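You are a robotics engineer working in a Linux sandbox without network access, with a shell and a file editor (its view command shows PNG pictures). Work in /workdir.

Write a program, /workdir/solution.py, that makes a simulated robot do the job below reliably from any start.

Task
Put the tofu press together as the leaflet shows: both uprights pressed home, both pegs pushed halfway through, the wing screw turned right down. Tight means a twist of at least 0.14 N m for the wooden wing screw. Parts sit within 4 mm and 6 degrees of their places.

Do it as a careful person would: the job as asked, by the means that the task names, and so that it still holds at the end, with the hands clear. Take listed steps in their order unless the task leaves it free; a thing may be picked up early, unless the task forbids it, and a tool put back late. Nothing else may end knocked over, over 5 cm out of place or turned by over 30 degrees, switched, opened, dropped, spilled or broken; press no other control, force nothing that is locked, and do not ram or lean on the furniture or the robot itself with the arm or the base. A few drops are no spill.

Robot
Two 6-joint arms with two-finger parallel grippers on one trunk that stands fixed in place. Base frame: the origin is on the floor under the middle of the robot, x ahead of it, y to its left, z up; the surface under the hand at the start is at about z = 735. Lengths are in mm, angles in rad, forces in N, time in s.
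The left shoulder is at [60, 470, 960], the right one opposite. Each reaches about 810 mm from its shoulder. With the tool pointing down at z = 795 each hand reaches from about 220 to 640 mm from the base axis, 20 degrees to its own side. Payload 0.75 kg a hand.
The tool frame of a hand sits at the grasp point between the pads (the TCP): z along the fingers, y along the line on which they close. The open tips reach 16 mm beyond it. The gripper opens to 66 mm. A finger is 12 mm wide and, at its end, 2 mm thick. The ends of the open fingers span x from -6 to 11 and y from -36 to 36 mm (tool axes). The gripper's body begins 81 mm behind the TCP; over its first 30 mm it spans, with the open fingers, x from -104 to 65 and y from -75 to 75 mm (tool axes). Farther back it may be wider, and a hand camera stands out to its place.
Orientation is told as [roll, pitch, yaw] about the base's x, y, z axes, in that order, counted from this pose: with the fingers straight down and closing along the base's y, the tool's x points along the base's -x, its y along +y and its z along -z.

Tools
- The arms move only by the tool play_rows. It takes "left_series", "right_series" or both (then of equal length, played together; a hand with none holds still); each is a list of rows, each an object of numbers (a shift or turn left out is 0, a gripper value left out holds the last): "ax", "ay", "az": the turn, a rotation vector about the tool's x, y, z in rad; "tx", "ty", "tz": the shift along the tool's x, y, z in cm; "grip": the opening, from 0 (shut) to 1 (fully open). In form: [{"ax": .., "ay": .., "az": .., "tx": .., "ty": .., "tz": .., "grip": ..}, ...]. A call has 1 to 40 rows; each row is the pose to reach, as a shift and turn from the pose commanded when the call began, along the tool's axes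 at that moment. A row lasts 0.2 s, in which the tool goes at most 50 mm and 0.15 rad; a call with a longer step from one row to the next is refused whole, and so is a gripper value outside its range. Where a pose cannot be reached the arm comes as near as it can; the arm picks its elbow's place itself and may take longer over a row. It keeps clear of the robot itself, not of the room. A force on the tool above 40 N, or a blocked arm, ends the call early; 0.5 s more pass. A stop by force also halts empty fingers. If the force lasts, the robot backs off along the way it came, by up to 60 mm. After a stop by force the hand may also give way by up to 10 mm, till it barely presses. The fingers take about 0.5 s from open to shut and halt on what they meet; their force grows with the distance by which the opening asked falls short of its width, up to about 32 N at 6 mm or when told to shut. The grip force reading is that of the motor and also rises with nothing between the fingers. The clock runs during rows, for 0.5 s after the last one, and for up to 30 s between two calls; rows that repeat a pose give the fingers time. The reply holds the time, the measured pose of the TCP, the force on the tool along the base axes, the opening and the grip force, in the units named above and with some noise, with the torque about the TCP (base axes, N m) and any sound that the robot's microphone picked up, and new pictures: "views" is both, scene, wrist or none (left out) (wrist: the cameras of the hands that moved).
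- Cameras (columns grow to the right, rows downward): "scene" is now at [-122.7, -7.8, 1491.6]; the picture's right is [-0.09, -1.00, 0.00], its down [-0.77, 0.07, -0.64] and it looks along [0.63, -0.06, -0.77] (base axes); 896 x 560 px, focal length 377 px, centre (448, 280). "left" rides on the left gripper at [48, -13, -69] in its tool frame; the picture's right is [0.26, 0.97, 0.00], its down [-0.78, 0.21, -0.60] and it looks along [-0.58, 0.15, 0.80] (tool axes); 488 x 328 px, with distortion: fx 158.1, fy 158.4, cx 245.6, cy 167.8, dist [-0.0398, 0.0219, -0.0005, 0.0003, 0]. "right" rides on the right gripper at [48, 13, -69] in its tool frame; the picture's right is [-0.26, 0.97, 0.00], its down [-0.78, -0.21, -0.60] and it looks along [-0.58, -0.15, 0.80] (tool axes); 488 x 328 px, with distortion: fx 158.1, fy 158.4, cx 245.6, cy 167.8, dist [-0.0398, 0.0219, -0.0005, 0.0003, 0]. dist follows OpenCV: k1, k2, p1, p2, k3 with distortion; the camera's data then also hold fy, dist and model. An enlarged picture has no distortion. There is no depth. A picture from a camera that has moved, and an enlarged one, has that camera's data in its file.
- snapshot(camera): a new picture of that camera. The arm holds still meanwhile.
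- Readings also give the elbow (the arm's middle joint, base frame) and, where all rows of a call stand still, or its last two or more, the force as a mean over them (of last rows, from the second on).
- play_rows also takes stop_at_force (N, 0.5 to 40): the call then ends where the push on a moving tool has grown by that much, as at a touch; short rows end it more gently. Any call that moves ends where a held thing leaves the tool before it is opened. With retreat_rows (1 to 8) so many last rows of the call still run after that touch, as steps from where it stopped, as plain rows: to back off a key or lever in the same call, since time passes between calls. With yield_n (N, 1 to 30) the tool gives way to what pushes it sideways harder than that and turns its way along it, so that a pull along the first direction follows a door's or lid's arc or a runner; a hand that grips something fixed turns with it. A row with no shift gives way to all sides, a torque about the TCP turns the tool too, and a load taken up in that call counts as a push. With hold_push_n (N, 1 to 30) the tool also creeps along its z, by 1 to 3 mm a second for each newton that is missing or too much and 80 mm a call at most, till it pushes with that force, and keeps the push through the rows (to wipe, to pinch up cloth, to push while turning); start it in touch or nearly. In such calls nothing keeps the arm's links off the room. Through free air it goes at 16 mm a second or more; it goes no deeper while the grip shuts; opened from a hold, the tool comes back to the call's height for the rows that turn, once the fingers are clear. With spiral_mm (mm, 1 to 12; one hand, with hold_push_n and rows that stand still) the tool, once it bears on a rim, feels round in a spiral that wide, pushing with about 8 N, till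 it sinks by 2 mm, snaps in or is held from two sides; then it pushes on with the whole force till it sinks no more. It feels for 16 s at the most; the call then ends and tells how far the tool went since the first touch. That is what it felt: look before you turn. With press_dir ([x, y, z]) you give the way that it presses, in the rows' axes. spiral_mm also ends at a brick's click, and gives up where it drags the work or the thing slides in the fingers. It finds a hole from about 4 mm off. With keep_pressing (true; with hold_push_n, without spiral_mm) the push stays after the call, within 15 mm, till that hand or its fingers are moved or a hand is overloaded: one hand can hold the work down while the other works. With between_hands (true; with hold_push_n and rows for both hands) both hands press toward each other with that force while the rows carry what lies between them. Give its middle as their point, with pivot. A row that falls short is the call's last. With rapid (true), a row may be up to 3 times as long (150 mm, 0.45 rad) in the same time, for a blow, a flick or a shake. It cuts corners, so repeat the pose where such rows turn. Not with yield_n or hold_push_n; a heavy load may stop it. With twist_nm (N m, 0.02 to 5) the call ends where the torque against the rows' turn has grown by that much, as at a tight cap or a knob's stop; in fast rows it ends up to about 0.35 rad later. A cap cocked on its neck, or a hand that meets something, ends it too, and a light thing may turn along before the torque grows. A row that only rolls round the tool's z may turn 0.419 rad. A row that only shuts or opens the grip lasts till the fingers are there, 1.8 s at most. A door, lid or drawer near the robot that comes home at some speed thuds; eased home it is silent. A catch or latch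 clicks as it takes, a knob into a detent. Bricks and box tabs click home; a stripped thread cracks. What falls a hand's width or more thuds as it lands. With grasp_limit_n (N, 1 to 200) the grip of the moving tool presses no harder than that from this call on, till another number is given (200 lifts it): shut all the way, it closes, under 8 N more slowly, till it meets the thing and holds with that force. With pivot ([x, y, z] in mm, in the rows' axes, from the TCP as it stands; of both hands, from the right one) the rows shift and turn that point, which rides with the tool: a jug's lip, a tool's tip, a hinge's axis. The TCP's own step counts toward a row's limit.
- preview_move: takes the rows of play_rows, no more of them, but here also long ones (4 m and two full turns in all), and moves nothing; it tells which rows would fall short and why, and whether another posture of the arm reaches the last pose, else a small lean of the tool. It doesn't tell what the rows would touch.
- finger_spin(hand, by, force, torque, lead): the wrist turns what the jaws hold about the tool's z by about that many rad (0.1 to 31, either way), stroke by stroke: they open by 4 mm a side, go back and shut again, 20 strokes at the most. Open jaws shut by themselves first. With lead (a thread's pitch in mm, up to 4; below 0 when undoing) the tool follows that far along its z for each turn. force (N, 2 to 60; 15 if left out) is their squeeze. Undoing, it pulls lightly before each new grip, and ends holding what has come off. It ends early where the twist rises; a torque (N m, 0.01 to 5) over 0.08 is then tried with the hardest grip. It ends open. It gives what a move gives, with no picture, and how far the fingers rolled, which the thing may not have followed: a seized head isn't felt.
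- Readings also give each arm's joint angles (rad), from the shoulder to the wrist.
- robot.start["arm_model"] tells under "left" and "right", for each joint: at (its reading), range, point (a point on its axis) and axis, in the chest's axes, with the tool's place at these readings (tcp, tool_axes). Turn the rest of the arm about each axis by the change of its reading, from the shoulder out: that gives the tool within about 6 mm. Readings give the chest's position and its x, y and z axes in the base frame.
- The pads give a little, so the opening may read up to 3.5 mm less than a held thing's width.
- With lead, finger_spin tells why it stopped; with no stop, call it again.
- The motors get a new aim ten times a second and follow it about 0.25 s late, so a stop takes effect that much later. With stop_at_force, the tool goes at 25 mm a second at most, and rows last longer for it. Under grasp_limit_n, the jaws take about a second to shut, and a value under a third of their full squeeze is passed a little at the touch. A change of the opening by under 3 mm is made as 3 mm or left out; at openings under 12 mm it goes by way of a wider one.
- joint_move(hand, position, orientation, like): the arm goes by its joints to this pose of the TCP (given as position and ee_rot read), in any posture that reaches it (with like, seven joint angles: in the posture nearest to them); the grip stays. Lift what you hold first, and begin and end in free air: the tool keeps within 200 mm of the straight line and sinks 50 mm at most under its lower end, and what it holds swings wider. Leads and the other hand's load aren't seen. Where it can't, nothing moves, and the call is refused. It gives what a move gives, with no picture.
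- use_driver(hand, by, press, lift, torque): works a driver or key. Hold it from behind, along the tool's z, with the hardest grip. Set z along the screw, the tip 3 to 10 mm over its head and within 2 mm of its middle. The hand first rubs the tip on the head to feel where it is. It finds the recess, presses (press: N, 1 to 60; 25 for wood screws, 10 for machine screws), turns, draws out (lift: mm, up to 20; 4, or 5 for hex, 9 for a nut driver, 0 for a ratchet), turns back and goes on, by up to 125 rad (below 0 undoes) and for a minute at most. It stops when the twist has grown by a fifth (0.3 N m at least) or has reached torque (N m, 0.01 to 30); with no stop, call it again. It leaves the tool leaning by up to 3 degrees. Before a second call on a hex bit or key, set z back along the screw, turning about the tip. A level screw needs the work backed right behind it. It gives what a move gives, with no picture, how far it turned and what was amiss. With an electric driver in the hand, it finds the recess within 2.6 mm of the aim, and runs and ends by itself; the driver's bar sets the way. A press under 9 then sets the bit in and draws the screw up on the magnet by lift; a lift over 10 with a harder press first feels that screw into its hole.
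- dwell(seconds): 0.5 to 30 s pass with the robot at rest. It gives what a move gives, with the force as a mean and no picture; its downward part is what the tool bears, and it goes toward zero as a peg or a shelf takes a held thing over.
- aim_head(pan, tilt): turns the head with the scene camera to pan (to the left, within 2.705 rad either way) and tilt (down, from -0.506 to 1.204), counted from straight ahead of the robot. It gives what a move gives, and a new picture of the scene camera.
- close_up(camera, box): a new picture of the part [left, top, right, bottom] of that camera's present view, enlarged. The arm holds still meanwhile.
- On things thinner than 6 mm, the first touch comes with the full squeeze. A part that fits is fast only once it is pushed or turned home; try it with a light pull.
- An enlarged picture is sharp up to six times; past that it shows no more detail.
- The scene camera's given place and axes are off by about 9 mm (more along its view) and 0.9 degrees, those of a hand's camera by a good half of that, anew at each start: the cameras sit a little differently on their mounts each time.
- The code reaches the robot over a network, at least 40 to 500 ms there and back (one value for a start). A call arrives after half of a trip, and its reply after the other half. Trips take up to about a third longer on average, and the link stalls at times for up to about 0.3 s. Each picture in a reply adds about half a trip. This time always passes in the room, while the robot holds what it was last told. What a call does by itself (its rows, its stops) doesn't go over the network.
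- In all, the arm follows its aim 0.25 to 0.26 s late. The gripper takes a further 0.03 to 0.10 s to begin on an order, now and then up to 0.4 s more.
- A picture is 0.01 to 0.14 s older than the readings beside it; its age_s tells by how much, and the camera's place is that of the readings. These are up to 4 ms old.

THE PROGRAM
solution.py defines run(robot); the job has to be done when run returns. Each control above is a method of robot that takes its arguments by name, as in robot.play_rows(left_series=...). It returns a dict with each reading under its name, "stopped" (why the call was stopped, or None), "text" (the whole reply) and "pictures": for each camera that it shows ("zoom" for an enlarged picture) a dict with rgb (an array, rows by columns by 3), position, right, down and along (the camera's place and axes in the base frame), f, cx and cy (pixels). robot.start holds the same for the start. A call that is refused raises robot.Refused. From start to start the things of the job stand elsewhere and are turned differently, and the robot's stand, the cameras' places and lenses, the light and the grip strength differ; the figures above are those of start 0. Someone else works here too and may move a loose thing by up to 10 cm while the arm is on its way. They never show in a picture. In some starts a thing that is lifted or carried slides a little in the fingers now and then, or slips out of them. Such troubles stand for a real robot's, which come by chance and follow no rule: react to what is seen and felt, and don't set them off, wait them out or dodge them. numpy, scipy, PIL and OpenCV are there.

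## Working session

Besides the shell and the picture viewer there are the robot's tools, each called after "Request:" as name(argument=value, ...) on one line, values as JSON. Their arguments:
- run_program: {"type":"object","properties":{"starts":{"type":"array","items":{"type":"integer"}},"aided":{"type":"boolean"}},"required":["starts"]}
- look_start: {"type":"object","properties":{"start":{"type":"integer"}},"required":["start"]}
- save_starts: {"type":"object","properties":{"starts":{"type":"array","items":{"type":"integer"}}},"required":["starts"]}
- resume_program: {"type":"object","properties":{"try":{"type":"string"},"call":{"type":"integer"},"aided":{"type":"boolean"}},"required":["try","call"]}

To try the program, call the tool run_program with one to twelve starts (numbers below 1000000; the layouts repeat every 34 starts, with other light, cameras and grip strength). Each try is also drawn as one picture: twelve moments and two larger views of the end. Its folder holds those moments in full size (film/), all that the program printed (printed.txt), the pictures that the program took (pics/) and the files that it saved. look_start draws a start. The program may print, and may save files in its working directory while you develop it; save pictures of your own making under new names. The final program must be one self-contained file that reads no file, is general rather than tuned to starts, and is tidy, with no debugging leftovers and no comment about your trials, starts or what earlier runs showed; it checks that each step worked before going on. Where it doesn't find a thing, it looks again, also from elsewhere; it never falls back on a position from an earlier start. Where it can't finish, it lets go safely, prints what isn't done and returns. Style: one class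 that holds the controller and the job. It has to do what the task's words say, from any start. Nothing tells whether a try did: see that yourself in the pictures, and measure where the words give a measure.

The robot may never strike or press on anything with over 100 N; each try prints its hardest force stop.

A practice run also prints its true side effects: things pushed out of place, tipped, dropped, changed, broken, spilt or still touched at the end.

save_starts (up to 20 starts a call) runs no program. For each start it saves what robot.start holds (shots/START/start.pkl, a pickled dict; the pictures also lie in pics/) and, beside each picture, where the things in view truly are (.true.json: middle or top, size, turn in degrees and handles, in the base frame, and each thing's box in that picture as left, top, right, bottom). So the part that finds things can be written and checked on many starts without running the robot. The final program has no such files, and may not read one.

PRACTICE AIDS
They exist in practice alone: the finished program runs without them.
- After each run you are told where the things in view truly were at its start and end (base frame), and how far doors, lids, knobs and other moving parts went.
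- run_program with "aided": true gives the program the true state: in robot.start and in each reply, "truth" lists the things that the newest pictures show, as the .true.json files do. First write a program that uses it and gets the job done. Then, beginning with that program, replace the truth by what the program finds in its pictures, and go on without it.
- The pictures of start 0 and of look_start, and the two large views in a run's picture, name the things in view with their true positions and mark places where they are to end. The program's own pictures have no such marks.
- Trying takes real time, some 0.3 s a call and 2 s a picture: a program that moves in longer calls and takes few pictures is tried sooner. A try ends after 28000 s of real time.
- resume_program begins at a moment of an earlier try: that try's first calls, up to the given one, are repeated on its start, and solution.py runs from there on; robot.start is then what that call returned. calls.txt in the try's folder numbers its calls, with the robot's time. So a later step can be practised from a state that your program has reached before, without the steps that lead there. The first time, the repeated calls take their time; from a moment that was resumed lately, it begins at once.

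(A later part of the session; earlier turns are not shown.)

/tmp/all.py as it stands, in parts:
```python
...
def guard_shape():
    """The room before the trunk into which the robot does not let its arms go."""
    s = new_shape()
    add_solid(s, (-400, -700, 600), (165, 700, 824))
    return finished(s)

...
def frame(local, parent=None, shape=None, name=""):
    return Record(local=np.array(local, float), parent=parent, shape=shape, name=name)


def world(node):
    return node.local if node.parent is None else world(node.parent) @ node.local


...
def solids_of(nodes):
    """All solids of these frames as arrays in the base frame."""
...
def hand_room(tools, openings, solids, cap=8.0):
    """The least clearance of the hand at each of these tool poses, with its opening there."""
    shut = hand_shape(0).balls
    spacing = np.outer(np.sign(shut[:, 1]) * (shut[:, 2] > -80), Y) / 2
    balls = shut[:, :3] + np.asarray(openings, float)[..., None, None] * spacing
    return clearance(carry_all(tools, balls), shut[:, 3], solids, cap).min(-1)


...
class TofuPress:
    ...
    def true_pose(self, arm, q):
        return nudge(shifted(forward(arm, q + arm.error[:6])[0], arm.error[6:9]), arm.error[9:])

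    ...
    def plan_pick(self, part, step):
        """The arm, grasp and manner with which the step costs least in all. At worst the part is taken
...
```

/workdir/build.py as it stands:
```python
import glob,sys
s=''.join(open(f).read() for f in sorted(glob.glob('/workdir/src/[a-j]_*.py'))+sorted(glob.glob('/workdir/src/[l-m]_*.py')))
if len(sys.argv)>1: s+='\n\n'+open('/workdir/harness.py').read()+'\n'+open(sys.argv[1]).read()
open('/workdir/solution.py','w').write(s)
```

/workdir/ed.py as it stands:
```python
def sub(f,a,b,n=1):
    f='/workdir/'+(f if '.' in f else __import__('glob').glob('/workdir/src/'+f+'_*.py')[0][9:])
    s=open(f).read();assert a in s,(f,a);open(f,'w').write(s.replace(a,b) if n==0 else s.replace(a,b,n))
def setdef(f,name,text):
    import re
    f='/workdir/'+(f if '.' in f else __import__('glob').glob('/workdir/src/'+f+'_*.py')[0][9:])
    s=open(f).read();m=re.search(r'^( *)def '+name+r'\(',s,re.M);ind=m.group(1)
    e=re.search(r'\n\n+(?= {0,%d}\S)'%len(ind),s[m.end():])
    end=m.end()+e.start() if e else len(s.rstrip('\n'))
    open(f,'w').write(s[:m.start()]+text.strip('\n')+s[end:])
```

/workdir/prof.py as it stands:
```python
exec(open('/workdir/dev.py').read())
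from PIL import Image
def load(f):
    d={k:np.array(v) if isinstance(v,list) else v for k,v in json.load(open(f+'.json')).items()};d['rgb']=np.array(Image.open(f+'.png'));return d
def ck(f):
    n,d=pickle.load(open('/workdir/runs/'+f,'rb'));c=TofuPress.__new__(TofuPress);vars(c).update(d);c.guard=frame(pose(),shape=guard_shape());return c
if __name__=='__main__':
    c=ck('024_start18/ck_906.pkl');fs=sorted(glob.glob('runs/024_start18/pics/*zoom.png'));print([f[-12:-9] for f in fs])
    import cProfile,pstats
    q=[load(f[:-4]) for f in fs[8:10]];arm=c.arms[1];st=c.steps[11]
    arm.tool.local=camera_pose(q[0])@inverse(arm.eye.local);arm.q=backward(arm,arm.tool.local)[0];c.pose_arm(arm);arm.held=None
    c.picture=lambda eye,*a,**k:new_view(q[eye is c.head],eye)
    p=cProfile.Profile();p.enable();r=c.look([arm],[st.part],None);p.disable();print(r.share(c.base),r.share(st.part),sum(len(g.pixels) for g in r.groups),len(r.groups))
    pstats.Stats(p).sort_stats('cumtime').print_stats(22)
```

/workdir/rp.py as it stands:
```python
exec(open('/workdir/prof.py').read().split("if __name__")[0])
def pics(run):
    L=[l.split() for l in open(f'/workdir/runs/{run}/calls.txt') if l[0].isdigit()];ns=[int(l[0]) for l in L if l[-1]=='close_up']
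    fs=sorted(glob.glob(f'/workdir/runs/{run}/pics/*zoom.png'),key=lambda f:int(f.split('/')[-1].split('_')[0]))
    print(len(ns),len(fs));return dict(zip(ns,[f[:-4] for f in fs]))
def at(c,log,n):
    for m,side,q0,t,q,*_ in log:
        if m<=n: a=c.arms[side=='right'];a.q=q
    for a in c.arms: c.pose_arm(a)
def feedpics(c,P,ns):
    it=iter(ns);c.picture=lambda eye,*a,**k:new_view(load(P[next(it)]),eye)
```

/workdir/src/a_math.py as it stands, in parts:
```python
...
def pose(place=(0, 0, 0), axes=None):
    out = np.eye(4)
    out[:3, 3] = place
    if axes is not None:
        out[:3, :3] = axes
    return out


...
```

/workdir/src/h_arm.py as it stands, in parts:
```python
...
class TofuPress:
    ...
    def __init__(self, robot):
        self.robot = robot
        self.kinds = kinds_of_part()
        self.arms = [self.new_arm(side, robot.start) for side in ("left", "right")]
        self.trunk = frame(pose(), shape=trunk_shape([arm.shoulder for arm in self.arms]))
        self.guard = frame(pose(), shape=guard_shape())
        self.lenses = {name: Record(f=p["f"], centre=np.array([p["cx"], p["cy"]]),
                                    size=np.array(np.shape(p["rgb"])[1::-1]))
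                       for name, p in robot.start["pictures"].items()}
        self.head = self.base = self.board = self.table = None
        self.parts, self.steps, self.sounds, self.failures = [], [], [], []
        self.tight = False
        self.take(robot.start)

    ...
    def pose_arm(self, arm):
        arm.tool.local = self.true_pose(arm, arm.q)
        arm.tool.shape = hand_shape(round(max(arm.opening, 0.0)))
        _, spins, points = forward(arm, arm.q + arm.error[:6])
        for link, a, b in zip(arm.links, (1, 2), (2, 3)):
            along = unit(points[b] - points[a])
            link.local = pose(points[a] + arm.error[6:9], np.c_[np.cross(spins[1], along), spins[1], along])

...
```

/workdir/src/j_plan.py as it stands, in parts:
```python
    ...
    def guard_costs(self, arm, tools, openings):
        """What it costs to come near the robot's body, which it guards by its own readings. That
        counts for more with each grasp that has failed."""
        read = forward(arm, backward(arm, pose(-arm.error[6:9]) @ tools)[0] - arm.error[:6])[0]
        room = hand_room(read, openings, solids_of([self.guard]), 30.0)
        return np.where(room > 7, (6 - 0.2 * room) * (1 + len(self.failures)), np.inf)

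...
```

```bash
cd /workdir && cat src/c_parts.py src/b_shape.py; cat harness.py; cat w33.py
```

```text
# ---------------------------------------------------------------- the kit
# Kit axes: the origin is the middle of the base's top, x away from the robot, y along the base.

SURFACE, BOARD_TOP, TABLE_TOP = 735.0, -24.0, -36.0
GROOVE_X, NOTCH_Y, POST_Y = 50.3, 65.0, 108.0
STRIPS = np.arange(-594, 600, 12)
SIDE_AXES = np.array([Y, Z, X]).T


def board_shape():
    """The board with its racks, sockets and rails."""
    s = new_shape()
    add_box(s, (-220, -450, TABLE_TOP), (120, 450, BOARD_TOP), 0.5, ends=(0, 0.25), solid=False)
    add_solid(s, (-220, -450, TABLE_TOP), (120, 450, BOARD_TOP))
    for y in (375, 270):
        add_box(s, (-191.8, y - 19.8, BOARD_TOP), (-148.2, y + 19.8, -12), 0, ends=(0, 0.3), weight=0.5)
        add_slot(s, (-170, y, -12), (12.8, 9.8))
    for x in (-180, -130):
        add_box(s, (x - 4, -270, BOARD_TOP), (x + 4, -185, -9), 0, ends=(0, 1), weight=0.5)
    for x in (-85, -30, 30, 85):
        for near in (x - 13.5, x + 5.5):
            add_solid(s, (near, 275, BOARD_TOP), (near + 8, 325, -6))
    add_rod(s, 20, BOARD_TOP, 0, ends=(0, 1), centre=(-145, -375), weight=0.3)
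    add_circle(s, (-145, -375, 0), Z, 9.8, hole=True, weight=0.5)
    return finished(s)


def table_shape(fronts):
    """The table with the leaflet, and with room for what else lies beside the board or, in each
    strip, from so far behind it."""
    s = new_shape()
    add_solid(s, (-600, -900, TABLE_TOP - 40), (600, 900, TABLE_TOP))
    add_solid(s, (165, -240, TABLE_TOP), (330, 240, 240))
    add_solid(s, (-600, 560, TABLE_TOP), (500, 900, 10))
    for ys, xs in zip(STRIPS.reshape(-1, 5), fronts.reshape(-1, 5)):
        add_solid(s, (max(xs.min() + 10, 140), ys[0] - 6, TABLE_TOP), (500, ys[-1] + 6, 10))
    return finished(s)


def base_shape():
    s = new_shape()
    add_box(s, (-85, -135, BOARD_TOP), (85, 135, 0), 3, ends=(0.2, 1))
    for k in (-1, 1):
        add_slot(s, (GROOVE_X * k, 0, 0), (5.3, 85.6), weight=0.5)
        add_slot(s, (0, POST_Y * k, 0), (12.3, 9.3), weight=2)
    return finished(s)


def side_shape(half, height, notch, floor, holes, rows):
    """A mould side: thickness along x, length along y, its notches open toward +z."""
    s = new_shape()
    low, high = -height / 2, height / 2
    cuts = [notch + 5.4, notch - 5.4, -notch + 5.4, -notch - 5.4]
    outline = [(-half, low), (half, low), (half, high)]
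    for a, b in (cuts[:2], cuts[2:]):
        outline += [(a, high), (a, floor), (b, floor), (b, high)]
    add_prism(s, outline + [(-half, high)], -5, 5, 0.0, SIDE_AXES)
    add_solid(s, (-5, -half, low), (5, half, floor))
    for a, b in ((cuts[0], half), (cuts[2], cuts[1]), (-half, cuts[3])):
        add_solid(s, (-5, a, low), (5, b, high))
    for y in holes:
        for z in rows:
            for k in (-1, 1):
                add_circle(s, (5 * k, y, z), k * X, 2, hole=True, weight=0.4)
    return finished(s)


def plate_shape():
    s = new_shape()
    add_box(s, (-43, -58, -19), (43, 58, -9.3), 0.9, ends=(0.5, 1))
    add_rod(s, 10.8, -9.3, 19, 1.0, ends=(0, 0.5), weight=0.6)
    return finished(s)


def block_shape():
    s = new_shape()
    add_rod(s, 22, -28, 28, 2.5, ends=(0, 1))
    add_circle(s, (0, 0, -28), -Z, 22, 1.5)
    add_circle(s, (0, 0, 28), Z, 11.1, hole=True)
    add_circle(s, (0, 0, -28), -Z, 12.7, hole=True)
    return finished(s)


def upright_shape():
    s = new_shape()
    add_box(s, (-16, -13, -53), (16, 13, 23), 2.0)
    add_box(s, (-12, -9, -71), (12, 9, -53), 1.75, ends=(1, 0))
    add_box(s, (-12, -9, 23), (12, 9, 71), 2.0, ends=(0, 1))
    for k in (-1, 1):
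        add_circle(s, (12 * k, 0, 52), k * X, 4.5, hole=True, weight=1.5)
    return finished(s)


def beam_shape():
    s = new_shape()
    add_box(s, (-22, -130, -12), (22, 130, 12), 2.25)
    for k in (-1, 1):
        add_circle(s, (0, 0, 12 * k), k * Z, 9.5, hole=True)
        for y in (-POST_Y, POST_Y):
            add_slot(s, (0, y, 12 * k), (12.6, 9.7), k)
    return finished(s)


def peg_shape():
    s = new_shape()
    add_rod(s, 4.3, -35, 35, ends=(0, 0))
    add_rod(s, 2.8, -40, 40, ends=(0, 0), weight=0)
    for k in (-1, 1):
        add_circle(s, (0, 0, 40 * k), k * Z, 2.8, weight=2)
    return finished(s)


def screw_shape():
    s = new_shape()
    add_box(s, (-7.5, -27, 16.75), (7.5, 27, 35.5), 3.75)
    add_rod(s, 8, 9.25, 16.75, ends=(0, 0), weight=0.5)
    add_rod(s, 14, -0.75, 9.25, 1.0)
    add_rod(s, 9.1, -21, -0.75, ends=(0, 0), weight=0.3)
    add_rod(s, 7, -30, -21, ends=(0, 0))
    add_rod(s, 5, -35.5, -30, ends=(0, 0), weight=0)
    add_circle(s, (0, 0, -35.5), -Z, 5)
    return finished(s)


# ---------------------------------------------------------------- the robot's own shapes

FULL_OPENING, RELEASE = 66.0, 7.0
PAD = np.array([3.5, 0.0, 8.0])
HAND_CAMERA = np.array([48.0, 0.0, -69.0])


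def finger_section(z, opening):
    """A finger's extent at z in tool axes: lowest and highest x, inner and outer y."""
    back = 16 - z
    return (-1.3 - 0.346 * back, 8.3 + 0.21 * back, opening / 2 + 0.06 + 0.092 * back,
            opening / 2 + min(2.7 + 0.406 * back, 28))


@lru_cache(maxsize=None)
def hand_shape(opening):
    """The gripper in tool axes. Its edges are the fingers' outline as the hand's camera sees it;
    its balls (middle and radius) enclose it, with more room the farther they are from the tips."""
    s, balls = new_shape(), []
    for k in (-1, 1):
        levels = (16, 11, 5, -2, -10, -22, -36, -56)
        for top, bottom in zip(levels, levels[1:]):
            low, high, _, outer = finger_section(0.3 * top + 0.7 * bottom, opening)
            inner = finger_section(top, opening)[2]
            add_solid(s, (low, min(k * inner, k * outer), bottom), (high, max(k * inner, k * outer), top))
        middle = k * (opening / 2 + 18)
        add_solid(s, (-26, middle - 10, -77), (24, middle + 10, -56))
        for i, j, first, second in ((0, 2, -X, -k * Y), (1, 3, X, k * Y)):
            ends = [finger_section(z, opening) for z in (16, -22)]
            add_edge(s, *[(e[i], k * e[j], z) for e, z in zip(ends, (16, -22))], first, second, step=2)
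        low, high, inner, _ = finger_section(16, opening)
        add_edge(s, (low, k * inner, 16), (high, k * inner, 16), -k * Y, Z, step=1.2)
        for z in (14.4, 12, 9, 5.5, 1.5, -3.5, -10, -17, -25, -35, -47, -64):
            low, high, inner, outer = finger_section(max(z, -56), opening)
            radius = (outer - inner) / 2
            balls += [(x, k * (inner + outer) / 2, z, radius * (1.1 if z > 0 else 1.25))
                      for x in np.linspace(low + 0.8 * radius, high - 0.8 * radius, 3 if z > -30 else 2)]
    add_solid(s, (-23, -76, -103), (23, 76, -77))
    add_solid(s, (-42, -26, -200), (24, 26, -103))
    add_solid(s, (-118, -24, -145), (-42, 24, -98))
    add_solid(s, (20, -32, -104), (65, 32, -79))
    balls += [(x, y, -90, 21) for x in (-11, 11) for y in np.linspace(-64, 64, 6)]
    balls += [(-8, 0, z, 42) for z in (-130, -165, -200)] + [(x, 0, -121, 36) for x in (-60, -96)]
    balls += [(50, y, -91, 24) for y in (-16, 16)]
    s.balls = np.array(balls)
    return finished(s)


def link_shape(radius, span):
    s = new_shape()
    add_solid(s, (-radius, -radius, -radius), (radius, radius, span + 0.5 * radius), round_=True)
    return finished(s)


def trunk_shape(shoulders):
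    s = new_shape()
    add_solid(s, (-400, -700, 780), (148, 700, 915))
    for x, y, z in shoulders:
        add_solid(s, (x - 100, y - 100, 780), (x + 100, y + 100, z - 25), round_=True)
    return finished(s)


def guard_shape():
    """The room before the trunk into which the robot does not let its arms go."""
    s = new_shape()
    add_solid(s, (-400, -700, 600), (165, 700, 824))
    return finished(s)

# ---------------------------------------------------------------- shapes
# A shape is a list of edge samples, which are matched to pictures, and of solids, which hide
# things and must not be hit. An edge sample is: point on the axis of the rounding, tangent, the
# normals of the two faces, rounding radius, weight, and side (non-zero on a round flank).

def new_shape():
    return Record(edges=[], solids=[])


def add_edge(shape, a, b, first, second, radius=0.0, weight=1.0, step=4.0):
    a, b, first, second = (np.asarray(v, float) for v in (a, b, first, second))
    span = length(b - a)
    trim = min(radius + 0.8, 0.35 * span)
    inset = radius * (first + second) / (1 + first @ second)
    for s in np.linspace(trim, span - trim, max(2, int(span / step) + 1)):
        shape.edges.append(np.r_[a + (b - a) * s / span - inset, unit(b - a), first, second,
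                                 radius, weight, 0])


def add_solid(shape, low, high, axes=np.eye(3), round_=False):
    low, high = np.asarray(low, float), np.asarray(high, float)
    shape.solids.append((pose(axes @ (low + high) / 2, axes), (high - low) / 2, round_))


def add_prism(shape, outline, low, high, radius, axes=np.eye(3), ends=(1, 1), weight=1.0):
    """Edges of an anticlockwise outline in x and y, drawn out along z; ends weights the two faces."""
    outline = np.asarray(outline, float)
    count = len(outline)
    ways = unit(np.roll(outline, -1, 0) - outline)
    normals = np.c_[ways[:, 1], -ways[:, 0], np.zeros(count)] @ axes.T
    for i in range(count):
        here, there = outline[i], outline[(i + 1) % count]
        for level, sign, share in ((low, -1, ends[0]), (high, 1, ends[1])):
            if share:
                add_edge(shape, axes @ np.r_[here, level], axes @ np.r_[there, level], normals[i],
                         sign * axes[:, 2], radius, weight * share)
        if ways[i - 1, 0] * ways[i, 1] - ways[i - 1, 1] * ways[i, 0] > 0.9:
            add_edge(shape, axes @ np.r_[here, low], axes @ np.r_[here, high], normals[i - 1],
                     normals[i], radius, weight)


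def oblong(low, high):
    return [(low[0], low[1]), (high[0], low[1]), (high[0], high[1]), (low[0], high[1])]


def add_box(shape, low, high, radius, ends=(1, 1), solid=True, weight=1.0):
    add_prism(shape, oblong(low, high), low[2], high[2], radius, ends=ends, weight=weight)
    if solid:
        add_solid(shape, low, high)


def add_slot(shape, centre, half, up=1, weight=1.0):
    """The rim of an oblong hole in a level face."""
    corners = [np.r_[c, 0] + centre for c in oblong(-np.array(half), half)]
    for i, inward in enumerate((Y, -X, -Y, X)):
        add_edge(shape, corners[i], corners[(i + 1) % 4], up * Z, inward, 0, weight, 3.0)


def add_circle(shape, centre, normal, radius, rounding=0.0, hole=False, weight=1.0):
    normal = np.asarray(normal, float)
    across = unit(np.cross(normal, X if abs(normal[0]) < 0.9 else Y))
    for angle in np.linspace(0, 2 * np.pi, max(10, int(radius * 1.8)), endpoint=False):
        out = turn(angle * normal) @ across
        point = np.asarray(centre) + (radius - rounding) * out - rounding * normal
        shape.edges.append(np.r_[point, np.cross(normal, out), normal, -out if hole else out,
                                 rounding, weight, 0])


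def add_rod(shape, radius, low, high, rounding=0.0, ends=(1, 1), centre=(0, 0), weight=1.0):
    """A round piece along z."""
    trim = min(rounding + 0.8, 0.4 * (high - low))
    for level in np.linspace(low + trim, high - trim, max(2, int((high - low) / 3))):
        for side in (-1, 1):
            shape.edges.append(np.r_[centre, level, Z, X, Y, radius, weight, side])
    for level, sign, share in ((low, -1, ends[0]), (high, 1, ends[1])):
        if share:
            add_circle(shape, np.r_[centre, level], sign * Z, radius, rounding, weight=weight * share)
    add_solid(shape, np.r_[np.array(centre) - radius, low], np.r_[np.array(centre) + radius, high],
              round_=True)


def finished(shape):
    """Adds the corners of each solid and a net of points over the shape's skin."""
    shape.edges = np.array(shape.edges).reshape(-1, 15)
    shape.hulls, skin = [], [np.zeros((0, 3))]
    for place, half, round_ in shape.solids:
        counts = np.clip(np.ceil(half / 7), 1, 12).astype(int) + 1
        net = np.stack(np.meshgrid(*(np.linspace(-1, 1, n) for n in counts)), -1).reshape(-1, 3)
        net = net[np.abs(net).max(1) == 1]
        hull = net[np.abs(net).min(1) == 1]
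        if round_:
            ring = [(np.cos(a), np.sin(a)) for a in np.arange(12) * np.pi / 6]
            net = np.array([(*r, z) for z in np.linspace(-1, 1, counts[2]) for r in ring])
            hull = net[np.abs(net[:, 2]) == 1]
        shape.hulls.append(carry(place, hull * half))
        skin.append(carry(place, net * half))
    shape.skin = np.vstack(skin)
    return shape
import pickle,os,time,sys,traceback
np.set_printoptions(precision=1,suppress=True,linewidth=200)
_d=open('/workdir/dev.py').read();exec(_d[_d.index('def draw'):])
U=np.array([1,1,1,57.3,57.3,57.3])
class Counted:
    def __init__(s,r,n=0): s.r=r;s.n=n;s.start=r.start;s.Refused=r.Refused;s.t=0
    def __getattr__(s,k):
        f=getattr(s.r,k)
        def g(**a):
            o=f(**a);s.n+=1;s.t=o.get('time_s',s.t);s.last=o
            if o.get('stopped'): print('   STOPPED',s.n,k,o['stopped'])
            return o
        return g
sz=lambda g:f'{length(g[:3]):.1f}/{length(g[3:])/DEG:.1f}'
class Dev(TofuPress):
    def look(s,arms,parts,points,**k):
        nodes=[a.tool for a in arms]+[p for p in parts if not any(a.held is p for a in arms)]+[a.held for a in arms if a.held];b0=s.base.local.copy();before=[n.local.copy() for n in nodes]
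        r=super().look(arms,parts,points,**k)
        th=[s.base,s.board]+[p for p in s.parts if p.step or any(p is n for n in nodes)]
        os.makedirs('looks',exist_ok=True)
        tile([draw(v,th,s.blockers(),560/v.size[1]) for v in r.views],len(r.views),f'looks/{s.robot.n:04d}.jpg')
        print(f'  look {s.robot.n} all {r.share(*th):.2f} base {r.share(s.base):.2f} {sz(gap(b0,s.base.local))}',*[f"| {n.name or 'tool'} {sz(gap(b,n.local))}"+(f' {r.share(n):.2f}' if n.name else '') for n,b in zip(nodes,before)])
        return r
    def follow(s,arm,postures,*a,**k):
        q0=arm.q.copy();b=arm.bias.copy();r=super().follow(arm,postures,*a,**k)
        s.log.append((s.robot.n,arm.side,q0,np.array(postures)[-1],arm.q.copy(),arm.aim.copy(),b,a,k,arm.force));return r
    def take(s,reply):
        r=super().take(reply)
        for l in reply.get('text','').split('\n'):
            if l.startswith('heard'): print('   SOUND',getattr(s.robot,'n',0),l)
        return r
    def slide(s,arm,target,pace=8.0,free=True):
        super().slide(arm,target,pace,free)
        if getattr(s,'cur',None) and arm.held and hasattr(arm.held,'home') and not free:
            m=s.misfit(arm.held,s.cur);s.trace.append(f'{m.out:.1f}/{m.aside:.1f}')
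    def settle(s,arm,target,tolerance=1.0,points=(PAD,),*a,**k):
        n=s.robot.n;ok=super().settle(arm,target,tolerance,points,*a,**k)
        if not ok or s.robot.n-n>2: print(f'  settle {s.robot.n} x{s.robot.n-n} {ok} tol {tolerance} miss {np.linalg.norm(s.misplaced(arm,target,points),axis=1).max():.1f}')
        return ok
    def feed(s,arm,part,step,*a,**k):
        s.cur=step;m=s.misfit(part,step);s.trace=[f'{m.out:.1f}/{m.aside:.1f}']
        try: return super().feed(arm,part,step,*a,**k)
        finally: s.cur=None;print('  feed',s.robot.n,*s.trace,'F',arm.force)
    def plan_pick(s,part,step):
        t=time.time();o=super().plan_pick(part,step);k=part.kind;g=k.grasps[o.index]
        if not getattr(s,'quiet',0): print(f'  plan {part.name} {o.arm.side} cost {o.cost:.1f} way {o.way.cost} direct {o.direct} w{k.widths[o.index]} pad {carry(g,PAD)} tilt {np.arccos(-(world(part)@g)[2,2])/DEG:.0f} ({time.time()-t:.1f}s)')
        return o
    def plan_meeting(s,giver,part,step):
        t=time.time();o=super().plan_meeting(giver,part,step)
        if o is None: print('  no meeting');return o
        k=part.kind;g=k.grasps[o.index]
        print(f'  meet cost {o.cost:.1f} w{k.widths[o.index]} pad {carry(g,PAD)} at {o.place[:3,3]} ({time.time()-t:.1f}s)');return o
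    def close_on(s,arm,part,*a,**k):
        super().close_on(arm,part,*a,**k);print(f"  grasp {s.robot.n} {arm.side} w{part.width} gap {arm.opening} F{s.robot.last[arm.side+'_grasp_force']} tilt {np.arccos(-arm.tool.local[2,2])/DEG:.0f}")
    def let_go(s,arm,*a):
        p=arm.held
        if p.step and p.parent is arm.tool: s.rep(p.step,'held')
        super().let_go(arm,*a)
    def stroke(s,arm,step,angle):
        r=super().stroke(arm,step,angle)
        print(f'  stroke {s.robot.n} {angle/DEG:.0f} halted {r} out {s.misfit(step.part,step).out:.1f} head {heading(world(step.part))/DEG:.0f} base {heading(s.base.local)/DEG:.1f} Tz {arm.torque[2]:.2f} gap {arm.opening}');return r
    def find(s,kind,views):
        p=super().find(kind,views);print('  find',s.robot.n,kind.name,*((p.local[:3,3],p.local[:3,2],f'{p.merit:.2f}') if p else ['NONE']));return p
    def forget(s,p): print('  forget',p.name);super().forget(p)
    def best_match(s,views,node,*a):
        r=super().best_match(views,node,*a);print(f'  best_match {s.robot.n} {node.name or "base"} {r:.2f}');return r
    def take_wing(s,step):
        p=super().take_wing(step)
        if p.ahead: print(f'  ahead {p.ahead/DEG:.0f}')
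        return p
    def tamp(s,step): s.rep(step,'TAMP');return super().tamp(step)
    def push_through(s,step): s.rep(step,'PUSH');return super().push_through(step)
    def lay_aside(s,*a): print('  LAY ASIDE',s.robot.n);s.quiet=True;super().lay_aside(*a);s.quiet=False
    def recover(s,step,th):
        s.ntr=getattr(s,'ntr',0)+1;s.save('trouble')
        if s.ntr>9 or time.time()-T0>6000: print('CAP');raise SystemExit
        super().recover(step,th);s.show(f'looks/rec{s.robot.n}',s.survey()) if 0 else None
    def review(s,views,step):
        super().review(views,step);s.show(f'looks/{s.robot.n:04d}',views)
    def prepare(s):
        if not s.steps:
            super().prepare();print('  base',s.base.local[:3,3],*[a.error[:6]/DEG for a in s.arms]);s.save('prepared')
    def carry_out(s,step):
        if step.done and not s.steps[-1].done: return
        print('##',step.name)
        if getattr(s,'troubled',False):
            s.troubled=False
            try: TofuPress.recover(s,step,False)
            except Trouble as t: print(t)
        super().carry_out(step);s.rep(step,'DONE');s.save()
        if step.name==getattr(s,'until',None): raise SystemExit
    def put(s,arm,step): s.save('fetched');super().put(arm,step)
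    def wind_down(s,step): s.save('wind');super().wind_down(step)
    def run(s):
        try: super().run()
        except SystemExit: pass
        finally:
            for st in s.steps:
                if st.part: s.rep(st,'END')
            if s.base: print('base',s.base.local[:3,3],f'{heading(s.base.local)/DEG:.1f} t={s.robot.t} calls {s.robot.n} real={time.time()-T0:.0f}')
    def rep(s,step,tag=''):
        m=s.misfit(step.part,step);print(f' {tag} {step.name}: out {m.out:.1f} lag {m.lag:.1f} aside {m.aside:.1f} askew {m.askew/DEG:.1f}')
    def save(s,name=''):
        d={k:v for k,v in vars(s).items() if k!='robot'}
        pickle.dump((s.robot.n,d),open(f'ck_{s.robot.n}.pkl','wb'));print(f'== ck {s.robot.n} {name} t={s.robot.t} real={time.time()-T0:.0f}');sys.stdout.flush()
    def show(s,name,views,things=None):
        tile([draw(v,things or [s.base,s.board]+s.parts,s.blockers()) for v in views],2,name+'.jpg')
def begin(robot,ck=None):
    global T0;T0=time.time()
    if ck is None:
        c=Dev(Counted(robot));c.log=[];return c
    n,d=pickle.load(open('/workdir/runs/'+ck,'rb'));c=Dev.__new__(Dev);c.failures=[];c.tight=False;vars(c).update(d);c.robot=Counted(robot,n)
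    fresh=kinds_of_part();c.until=None
    for k,v in vars(c.kinds).items(): vars(v).update(vars(getattr(fresh,k)))
    for p in c.parts: p.shape=p.kind.shape;p.widest=getattr(p,'widest',66);p.merit=getattr(p,'merit',1)
    c.base.shape=base_shape();c.board.shape=board_shape();c.guard=frame(pose(),shape=guard_shape())
    if not hasattr(c.table,'fronts'): c.table.fronts=np.full(100,130)
    old=c.steps;c.steps=[];c.lay_out_steps()
    for a,b in zip(old,c.steps):
        b.part=a.part;b.begun=getattr(a,'begun',False);b.done=getattr(a,'done',bool(a.part) and a is not old[-1])
        if a.part: a.part.step=b;a.part.home=pose(b.home[:3,3],a.part.home[:3,:3])
    return c
exec(open('/workdir/w11.py').read().split("\nif __name__")[0])
import re,sys
np.set_printoptions(precision=2,suppress=True,linewidth=200)
names='wx wy wz0 wz1 neck cr cz0 cz1 tr t1 t2 t3 t4 pr tip tz'.split()
p0=dict(zip(names,[7.5,27,16.75,35.5,8,14,0,8.5,9.2,-4,-9,-14,-19,7,5,-35.5]))
def model(p,wr=3.75):
    s=new_shape();g=Record(**p)
    add_box(s,(-g.wx,-g.wy,g.wz0),(g.wx,g.wy,g.wz1),wr)
    add_rod(s,g.neck,9.3,16.75,ends=(0,0),weight=.5)
    add_rod(s,g.cr,g.cz0,g.cz1,0.0)
    for z in (g.t1,g.t2,g.t3,g.t4):
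        add_circle(s,(0,0,z),-Z,g.tr,weight=.7);add_solid(s,(-g.tr+.3,)*2+(z+.3,),(g.tr-.3,)*2+(z+.8,),round_=True)
    add_solid(s,(-7,-7,-22),(7,7,0),round_=True)
    add_rod(s,g.pr,-32.5,-22,ends=(0,0))
    add_rod(s,5,-35.5,-32.5,ends=(0,0),weight=0)
    add_circle(s,(0,0,g.tz),-Z,g.tip,weight=1.5)
    return finished(s)
if __name__=='__main__':
  D=[]
  for run in ('039_start204','039_start231','039_start207','036_start209','036_start184','036_start189','032_start178','032_start182','032_start190','030_start106','030_start109','030_start135'):
    txt=open(f'runs/{run}/printed.txt').read()
    m=re.search(r'== ck (\d+) [^\n]*\n## wing screw(.*?)grasp.*?== ck (\d+) fetched',txt,re.S)
    P=pics(run);log=ck(f'{run}/ck_{m[3]}.pkl').log;c=ck(f'{run}/ck_{m[1]}.pkl');part=[p for p in c.parts if p.name=='wing screw'][0]
    side=re.search(r'plan wing screw (\w+)',m[2])[1];arm=c.arms[side=='right']
    for n in [int(x) for x in re.findall(r'look (\d+)',m[2])][:2]:
        at(c,log,n);feedpics(c,P,[n-1,n]);r=TofuPress.look(c,[arm],[part],c.outline(part))
        for v,k in zip(r.views,(n-1,n)):
            eye=frame(world(v.eye));node=frame(world(part).copy(),shape=part.shape)
            others=[frame(world(b).copy(),shape=b.shape) for b in c.blockers() if b is not part]
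            D.append((run,k,P[k],eye,node,others))
  pickle.dump(D,open('screwviews.pkl','wb'));print(len(D))
```

```bash
cd /workdir && export PYTHONPATH=. OMP_NUM_THREADS=1 OPENBLAS_NUM_THREADS=1 && python3 - <<'E'
from ed import *
sub('h','''        self.guard = frame(pose(), shape=guard_shape())
''','''        self.guard = frame(pose(), self.trunk, guard_shape())
''')
sub('h','''        arm.tool.local = self.true_pose(arm, arm.q)
        arm.tool.shape''','''        self.trunk.local = pose(np.mean([each.error[6:9] for each in self.arms], axis=0))
        arm.tool.local = self.true_pose(arm, arm.q)
        arm.tool.shape''')
sub('j','''        room = hand_room(read, openings, solids_of([self.guard]), 30.0)''','''        room = hand_room(self.trunk.local @ read, openings, solids_of([self.guard]), 30.0)''')
E
sed -i 's/c.guard=frame(pose(),shape=guard_shape())/c.guard=frame(pose(),c.trunk,guard_shape());c.trunk.local=pose(np.mean([a.error[6:9] for a in c.arms],0))/' harness.py prof.py; grep -n guard prof.py harness.py w11.py; cat src/a_math.py | sed -n 1,81p | grep -n "def " ; head -30 w11.py; ls runs/039_start221/*.pkl; grep -nE "^[a-z].*: |STOPPED|LAY|forget|TAMP|PUSH|^##|^==|plan" runs/039_start221/printed.txt | tail -40
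```

```text
prof.py:6:    n,d=pickle.load(open('/workdir/runs/'+f,'rb'));c=TofuPress.__new__(TofuPress);vars(c).update(d);c.guard=frame(pose(),c.trunk,guard_shape());c.trunk.local=pose(np.mean([a.error[6:9] for a in c.arms],0));return c
harness.py:116:    c.base.shape=base_shape();c.board.shape=board_shape();c.guard=frame(pose(),c.trunk,guard_shape());c.trunk.local=pose(np.mean([a.error[6:9] for a in c.arms],0))
17:def unit(v):
22:def turn(vector):
26:def turn_of(matrix):
30:def pose(place=(0, 0, 0), axes=None):
38:def inverse(a):
42:def carry(a, points):
46:def nudge(a, step):
51:def shifted(a, shift):
55:def gap(a, b):
60:def length(v):
64:def heading(a):
69:def spread(shift, angle):
74:def level_net(xs, ys, level, step):
79:def cross_matrix(v):
exec(open('/workdir/rp.py').read())
def after(run,n,count=2):
    P=pics(run);L={int(l.split()[0]):l for l in open(f'/workdir/runs/{run}/calls.txt') if l[0].isdigit()}
    ns=[k for k in sorted(P) if k>n];out=[]
    for k in ns:
        p=load(P[k])
        if p['rgb'].shape[1]==896 and p['f']<1500: out.append((k,p))
        if len(out)==count: break
    return out
if __name__=='__main__':
    ims=[]
    for run,n in (('031_start137',88),('031_start147',90),('031_start137',769)):
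        for k,p in after(run,n): print(run,k,p['f']);ims.append(p['rgb'][...,::-1].copy())
    tile([cv2.resize(i,None,fx=.85,fy=.85,interpolation=cv2.INTER_AREA) for i in ims],2)
runs/039_start221/ck_109.pkl
runs/039_start221/ck_143.pkl
runs/039_start221/ck_174.pkl
runs/039_start221/ck_220.pkl
runs/039_start221/ck_233.pkl
runs/039_start221/ck_263.pkl
runs/039_start221/ck_278.pkl
runs/039_start221/ck_307.pkl
runs/039_start221/ck_321.pkl
runs/039_start221/ck_34.pkl
runs/039_start221/ck_350.pkl
runs/039_start221/ck_356.pkl
runs/039_start221/ck_359.pkl
runs/039_start221/ck_362.pkl
runs/039_start221/ck_379.pkl
runs/039_start221/ck_382.pkl
runs/039_start221/ck_385.pkl
runs/039_start221/ck_388.pkl
runs/039_start221/ck_405.pkl
runs/039_start221/ck_47.pkl
runs/039_start221/ck_64.pkl
runs/039_start221/ck_76.pkl
runs/039_start221/ck_97.pkl
153:## right upright
154:  plan upright left cost inf way 0.0 direct True w32.0 pad [  0.   0. -38.] tilt 90 (0.2s)
155:  forget upright
156:right upright: no upright is in sight that could be taken
157:== ck 350 trouble t=519.0 real=665
160:  plan upright left cost inf way 0.0 direct True w32.0 pad [  0.   0. -38.] tilt 90 (0.2s)
161:  forget upright
162:right upright: no upright is in sight that could be taken
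163:== ck 356 trouble t=531.0 real=679
166:  plan upright left cost inf way 0.0 direct True w32.0 pad [  0.   0. -38.] tilt 90 (0.2s)
167:  forget upright
168:right upright: no upright is in sight that could be taken
169:== ck 359 trouble t=531.0 real=686
172:  plan upright left cost inf way 0.0 direct True w32.0 pad [  0.   0. -38.] tilt 90 (0.3s)
173:  forget upright
174:right upright: no upright is in sight that could be taken
175:== ck 362 trouble t=531.0 real=695
180:  plan upright left cost inf way 0.0 direct True w32.0 pad [  0.   0. -38.] tilt 90 (0.2s)
181:  forget upright
182:right upright: no upright is in sight that could be taken
183:== ck 379 trouble t=571.6 real=723
186:  plan upright left cost inf way 0.0 direct True w32.0 pad [  0.   0. -38.] tilt 90 (0.2s)
187:  forget upright
188:right upright: no upright is in sight that could be taken
189:== ck 382 trouble t=571.6 real=730
192:  plan upright left cost inf way 0.0 direct True w32.0 pad [  0.   0. -38.] tilt 90 (0.2s)
193:  forget upright
194:right upright: no upright is in sight that could be taken
195:== ck 385 trouble t=571.6 real=738
198:  plan upright left cost inf way 0.0 direct True w32.0 pad [  0.   0. -38.] tilt 90 (0.2s)
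199:  forget upright
200:right upright: no upright is in sight that could be taken
201:== ck 388 trouble t=571.6 real=748
206:  plan upright left cost inf way 0.0 direct True w32.0 pad [  0.   0. -38.] tilt 90 (0.3s)
207:  forget upright
208:right upright: no upright is in sight that could be taken
209:== ck 405 trouble t=612.4 real=775
212:  plan upright left cost inf way 0.0 direct True w32.0 pad [  0.   0. -38.] tilt 90 (0.2s)
213:  forget upright
214:right upright: no upright is in sight that could be taken
```

```bash
cd /workdir && export PYTHONPATH=. OMP_NUM_THREADS=1 OPENBLAS_NUM_THREADS=1 && python3 build.py && cat prof.py | head -8 && cat > w34.py <<'E'
exec(open('/workdir/w11.py').read().split("\nif __name__")[0])
np.set_printoptions(precision=1,suppress=True,linewidth=200)
for n in (34,307,321):
  c=ck(f'039_start221/ck_{n}.pkl')
  print(n,c.trunk.local[:3,3],[a.error[6:9] for a in c.arms])
  for step in c.steps[6:8]:
    for part in c.parts:
        if part.name=='upright' and not part.step:
            o=c.plan_pick(part,step);print(step.name,world(part)[:3,3],o.arm.side,o.cost,o.way.cost,o.direct)
E
python3 w34.py; sed -n 130,156p runs/039_start221/printed.txt
```

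```text
exec(open('/workdir/dev.py').read())
from PIL import Image
def load(f):
    d={k:np.array(v) if isinstance(v,list) else v for k,v in json.load(open(f+'.json')).items()};d['rgb']=np.array(Image.open(f+'.png'));return d
def ck(f):
    n,d=pickle.load(open('/workdir/runs/'+f,'rb'));c=TofuPress.__new__(TofuPress);vars(c).update(d);c.guard=frame(pose(),c.trunk,guard_shape());c.trunk.local=pose(np.mean([a.error[6:9] for a in c.arms],0));return c
if __name__=='__main__':
    c=ck('024_start18/ck_906.pkl');fs=sorted(glob.glob('runs/024_start18/pics/*zoom.png'));print([f[-12:-9] for f in fs])
 DONE block: out -0.3 lag 0.1 aside 0.3 askew 1.1
== ck 307  t=454.6 real=587
## left upright
  plan upright left cost 3.5 way 0.0 direct True w24.0 pad [ 0.  0. 38.] tilt 10 (0.0s)
  plan upright left cost inf way 0.0 direct True w32.0 pad [  0.   0. -38.] tilt 90 (0.2s)
  look 313 all 0.95 base 0.00 0.0/0.0 | tool 1.1/0.1 | upright 0.3/0.7 0.97
  look 316 all 0.96 base 0.00 0.0/0.0 | tool 0.5/0.0 | upright 0.1/0.2 0.97
  grasp 318 left w24.0 gap 23.1 F27.5 tilt 11
  look 321 all 0.93 base 0.00 0.0/0.0 | tool 0.5/0.0 | upright 0.5/0.2 0.97
== ck 321 fetched t=479.3 real=610
  look 324 all 0.85 base 0.87 0.2/0.0 | tool 0.6/0.0 | upright 0.5/0.6 0.97
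  settle 326 x2 False tol 0.5 miss 4.3
  look 328 all 0.84 base 0.84 0.1/0.0 | tool 0.3/0.0 | upright 0.0/0.0 0.97
  settle 333 x5 True tol 0.5 miss 0.4
  feed 336 20.8/0.3 16.8/0.2 13.5/1.0 10.0/0.6 F [-4.4  0.7  4.6]
  look 338 all 0.83 base 0.73 0.2/0.1 | tool 0.4/0.1 | upright 0.2/0.3 0.95
  feed 341 9.9/0.5 2.9/0.4 1.3/1.4 0.6/1.4 F [-7.6  3.3  8.7]
  look 343 all 0.84 base 0.83 0.2/0.0 | tool 0.2/0.1 | upright 0.1/0.1 0.97
   SOUND 346 heard: snap
 held left upright: out -0.8 lag -0.7 aside 2.0 askew 0.7
  look 350 all 0.83 base 0.87 0.1/0.0 | tool 0.3/0.1 | upright 1.2/0.5 0.95
 DONE left upright: out -0.2 lag -0.1 aside 1.0 askew 0.2
== ck 350  t=519.0 real=664
## right upright
  plan upright left cost inf way 0.0 direct True w32.0 pad [  0.   0. -38.] tilt 90 (0.2s)
  forget upright
right upright: no upright is in sight that could be takenTraceback (most recent call last):
  File "/workdir/w34.py", line 1, in <module>
    exec(open('/workdir/w11.py').read().split("\nif __name__")[0])
    ~~~~^^^^^^^^^^^^^^^^^^^^^^^^^^^^^^^^^^^^^^^^^^^^^^^^^^^^^^^^^^
  File "<string>", line 1, in <module>
  File "<string>", line 1, in <module>
  File "<string>", line 1, in <module>
  File "<string>", line 3, in <module>
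  File "/tmp/all.py", line 8, in <module>
    import cv2
ModuleNotFoundError: No module named 'cv2'
```

```bash
cd /workdir && echo "PP=$PYTHONPATH"; export PYTHONPATH=.:$PYTHONPATH OMP_NUM_THREADS=1 OPENBLAS_NUM_THREADS=1; python3 w34.py
```

```text
34 [-11.9   0.4   0.1] [array([-14.2,  -0.4,  -0.9]), array([-9.7,  1.2,  1.2])]
left upright [264.5 374.4 759.5] left 10.093479048821187 0.0 False
left upright [228.  237.1 750.5] left 7.2017315780978945 0.0 True
right upright [264.5 374.4 759.5] left 8.293473734022053 0.0 False
right upright [228.  237.1 750.5] left 12.939693849678005 0.0 False
307 [-13.3   1.7  -0.2] [array([-12.9,   0.6,   0.5]), array([-13.7,   2.8,  -0.8])]
left upright [264.5 374.4 759.5] left 3.4567501796342706 0.0 True
left upright [228.  237.1 750.5] left 12.326110223048065 6 True
right upright [264.5 374.4 759.5] left 8.40557534918667 0.0 False
right upright [228.  237.1 750.5] left 17.62039247079025 4 False
321 [-13.4   1.5  -0.3] [array([-13. ,   0.1,   0.2]), array([-13.7,   2.8,  -0.8])]
left upright [263.8 374.4 789.3] left 2.1018329460772796 0.0 True
left upright [228.  237.1 750.5] left 12.291598029759575 6 True
right upright [263.8 374.4 789.3] left 7.8276756009676705 0.0 False
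right upright [228.  237.1 750.5] left 17.577014189979728 4 False
```

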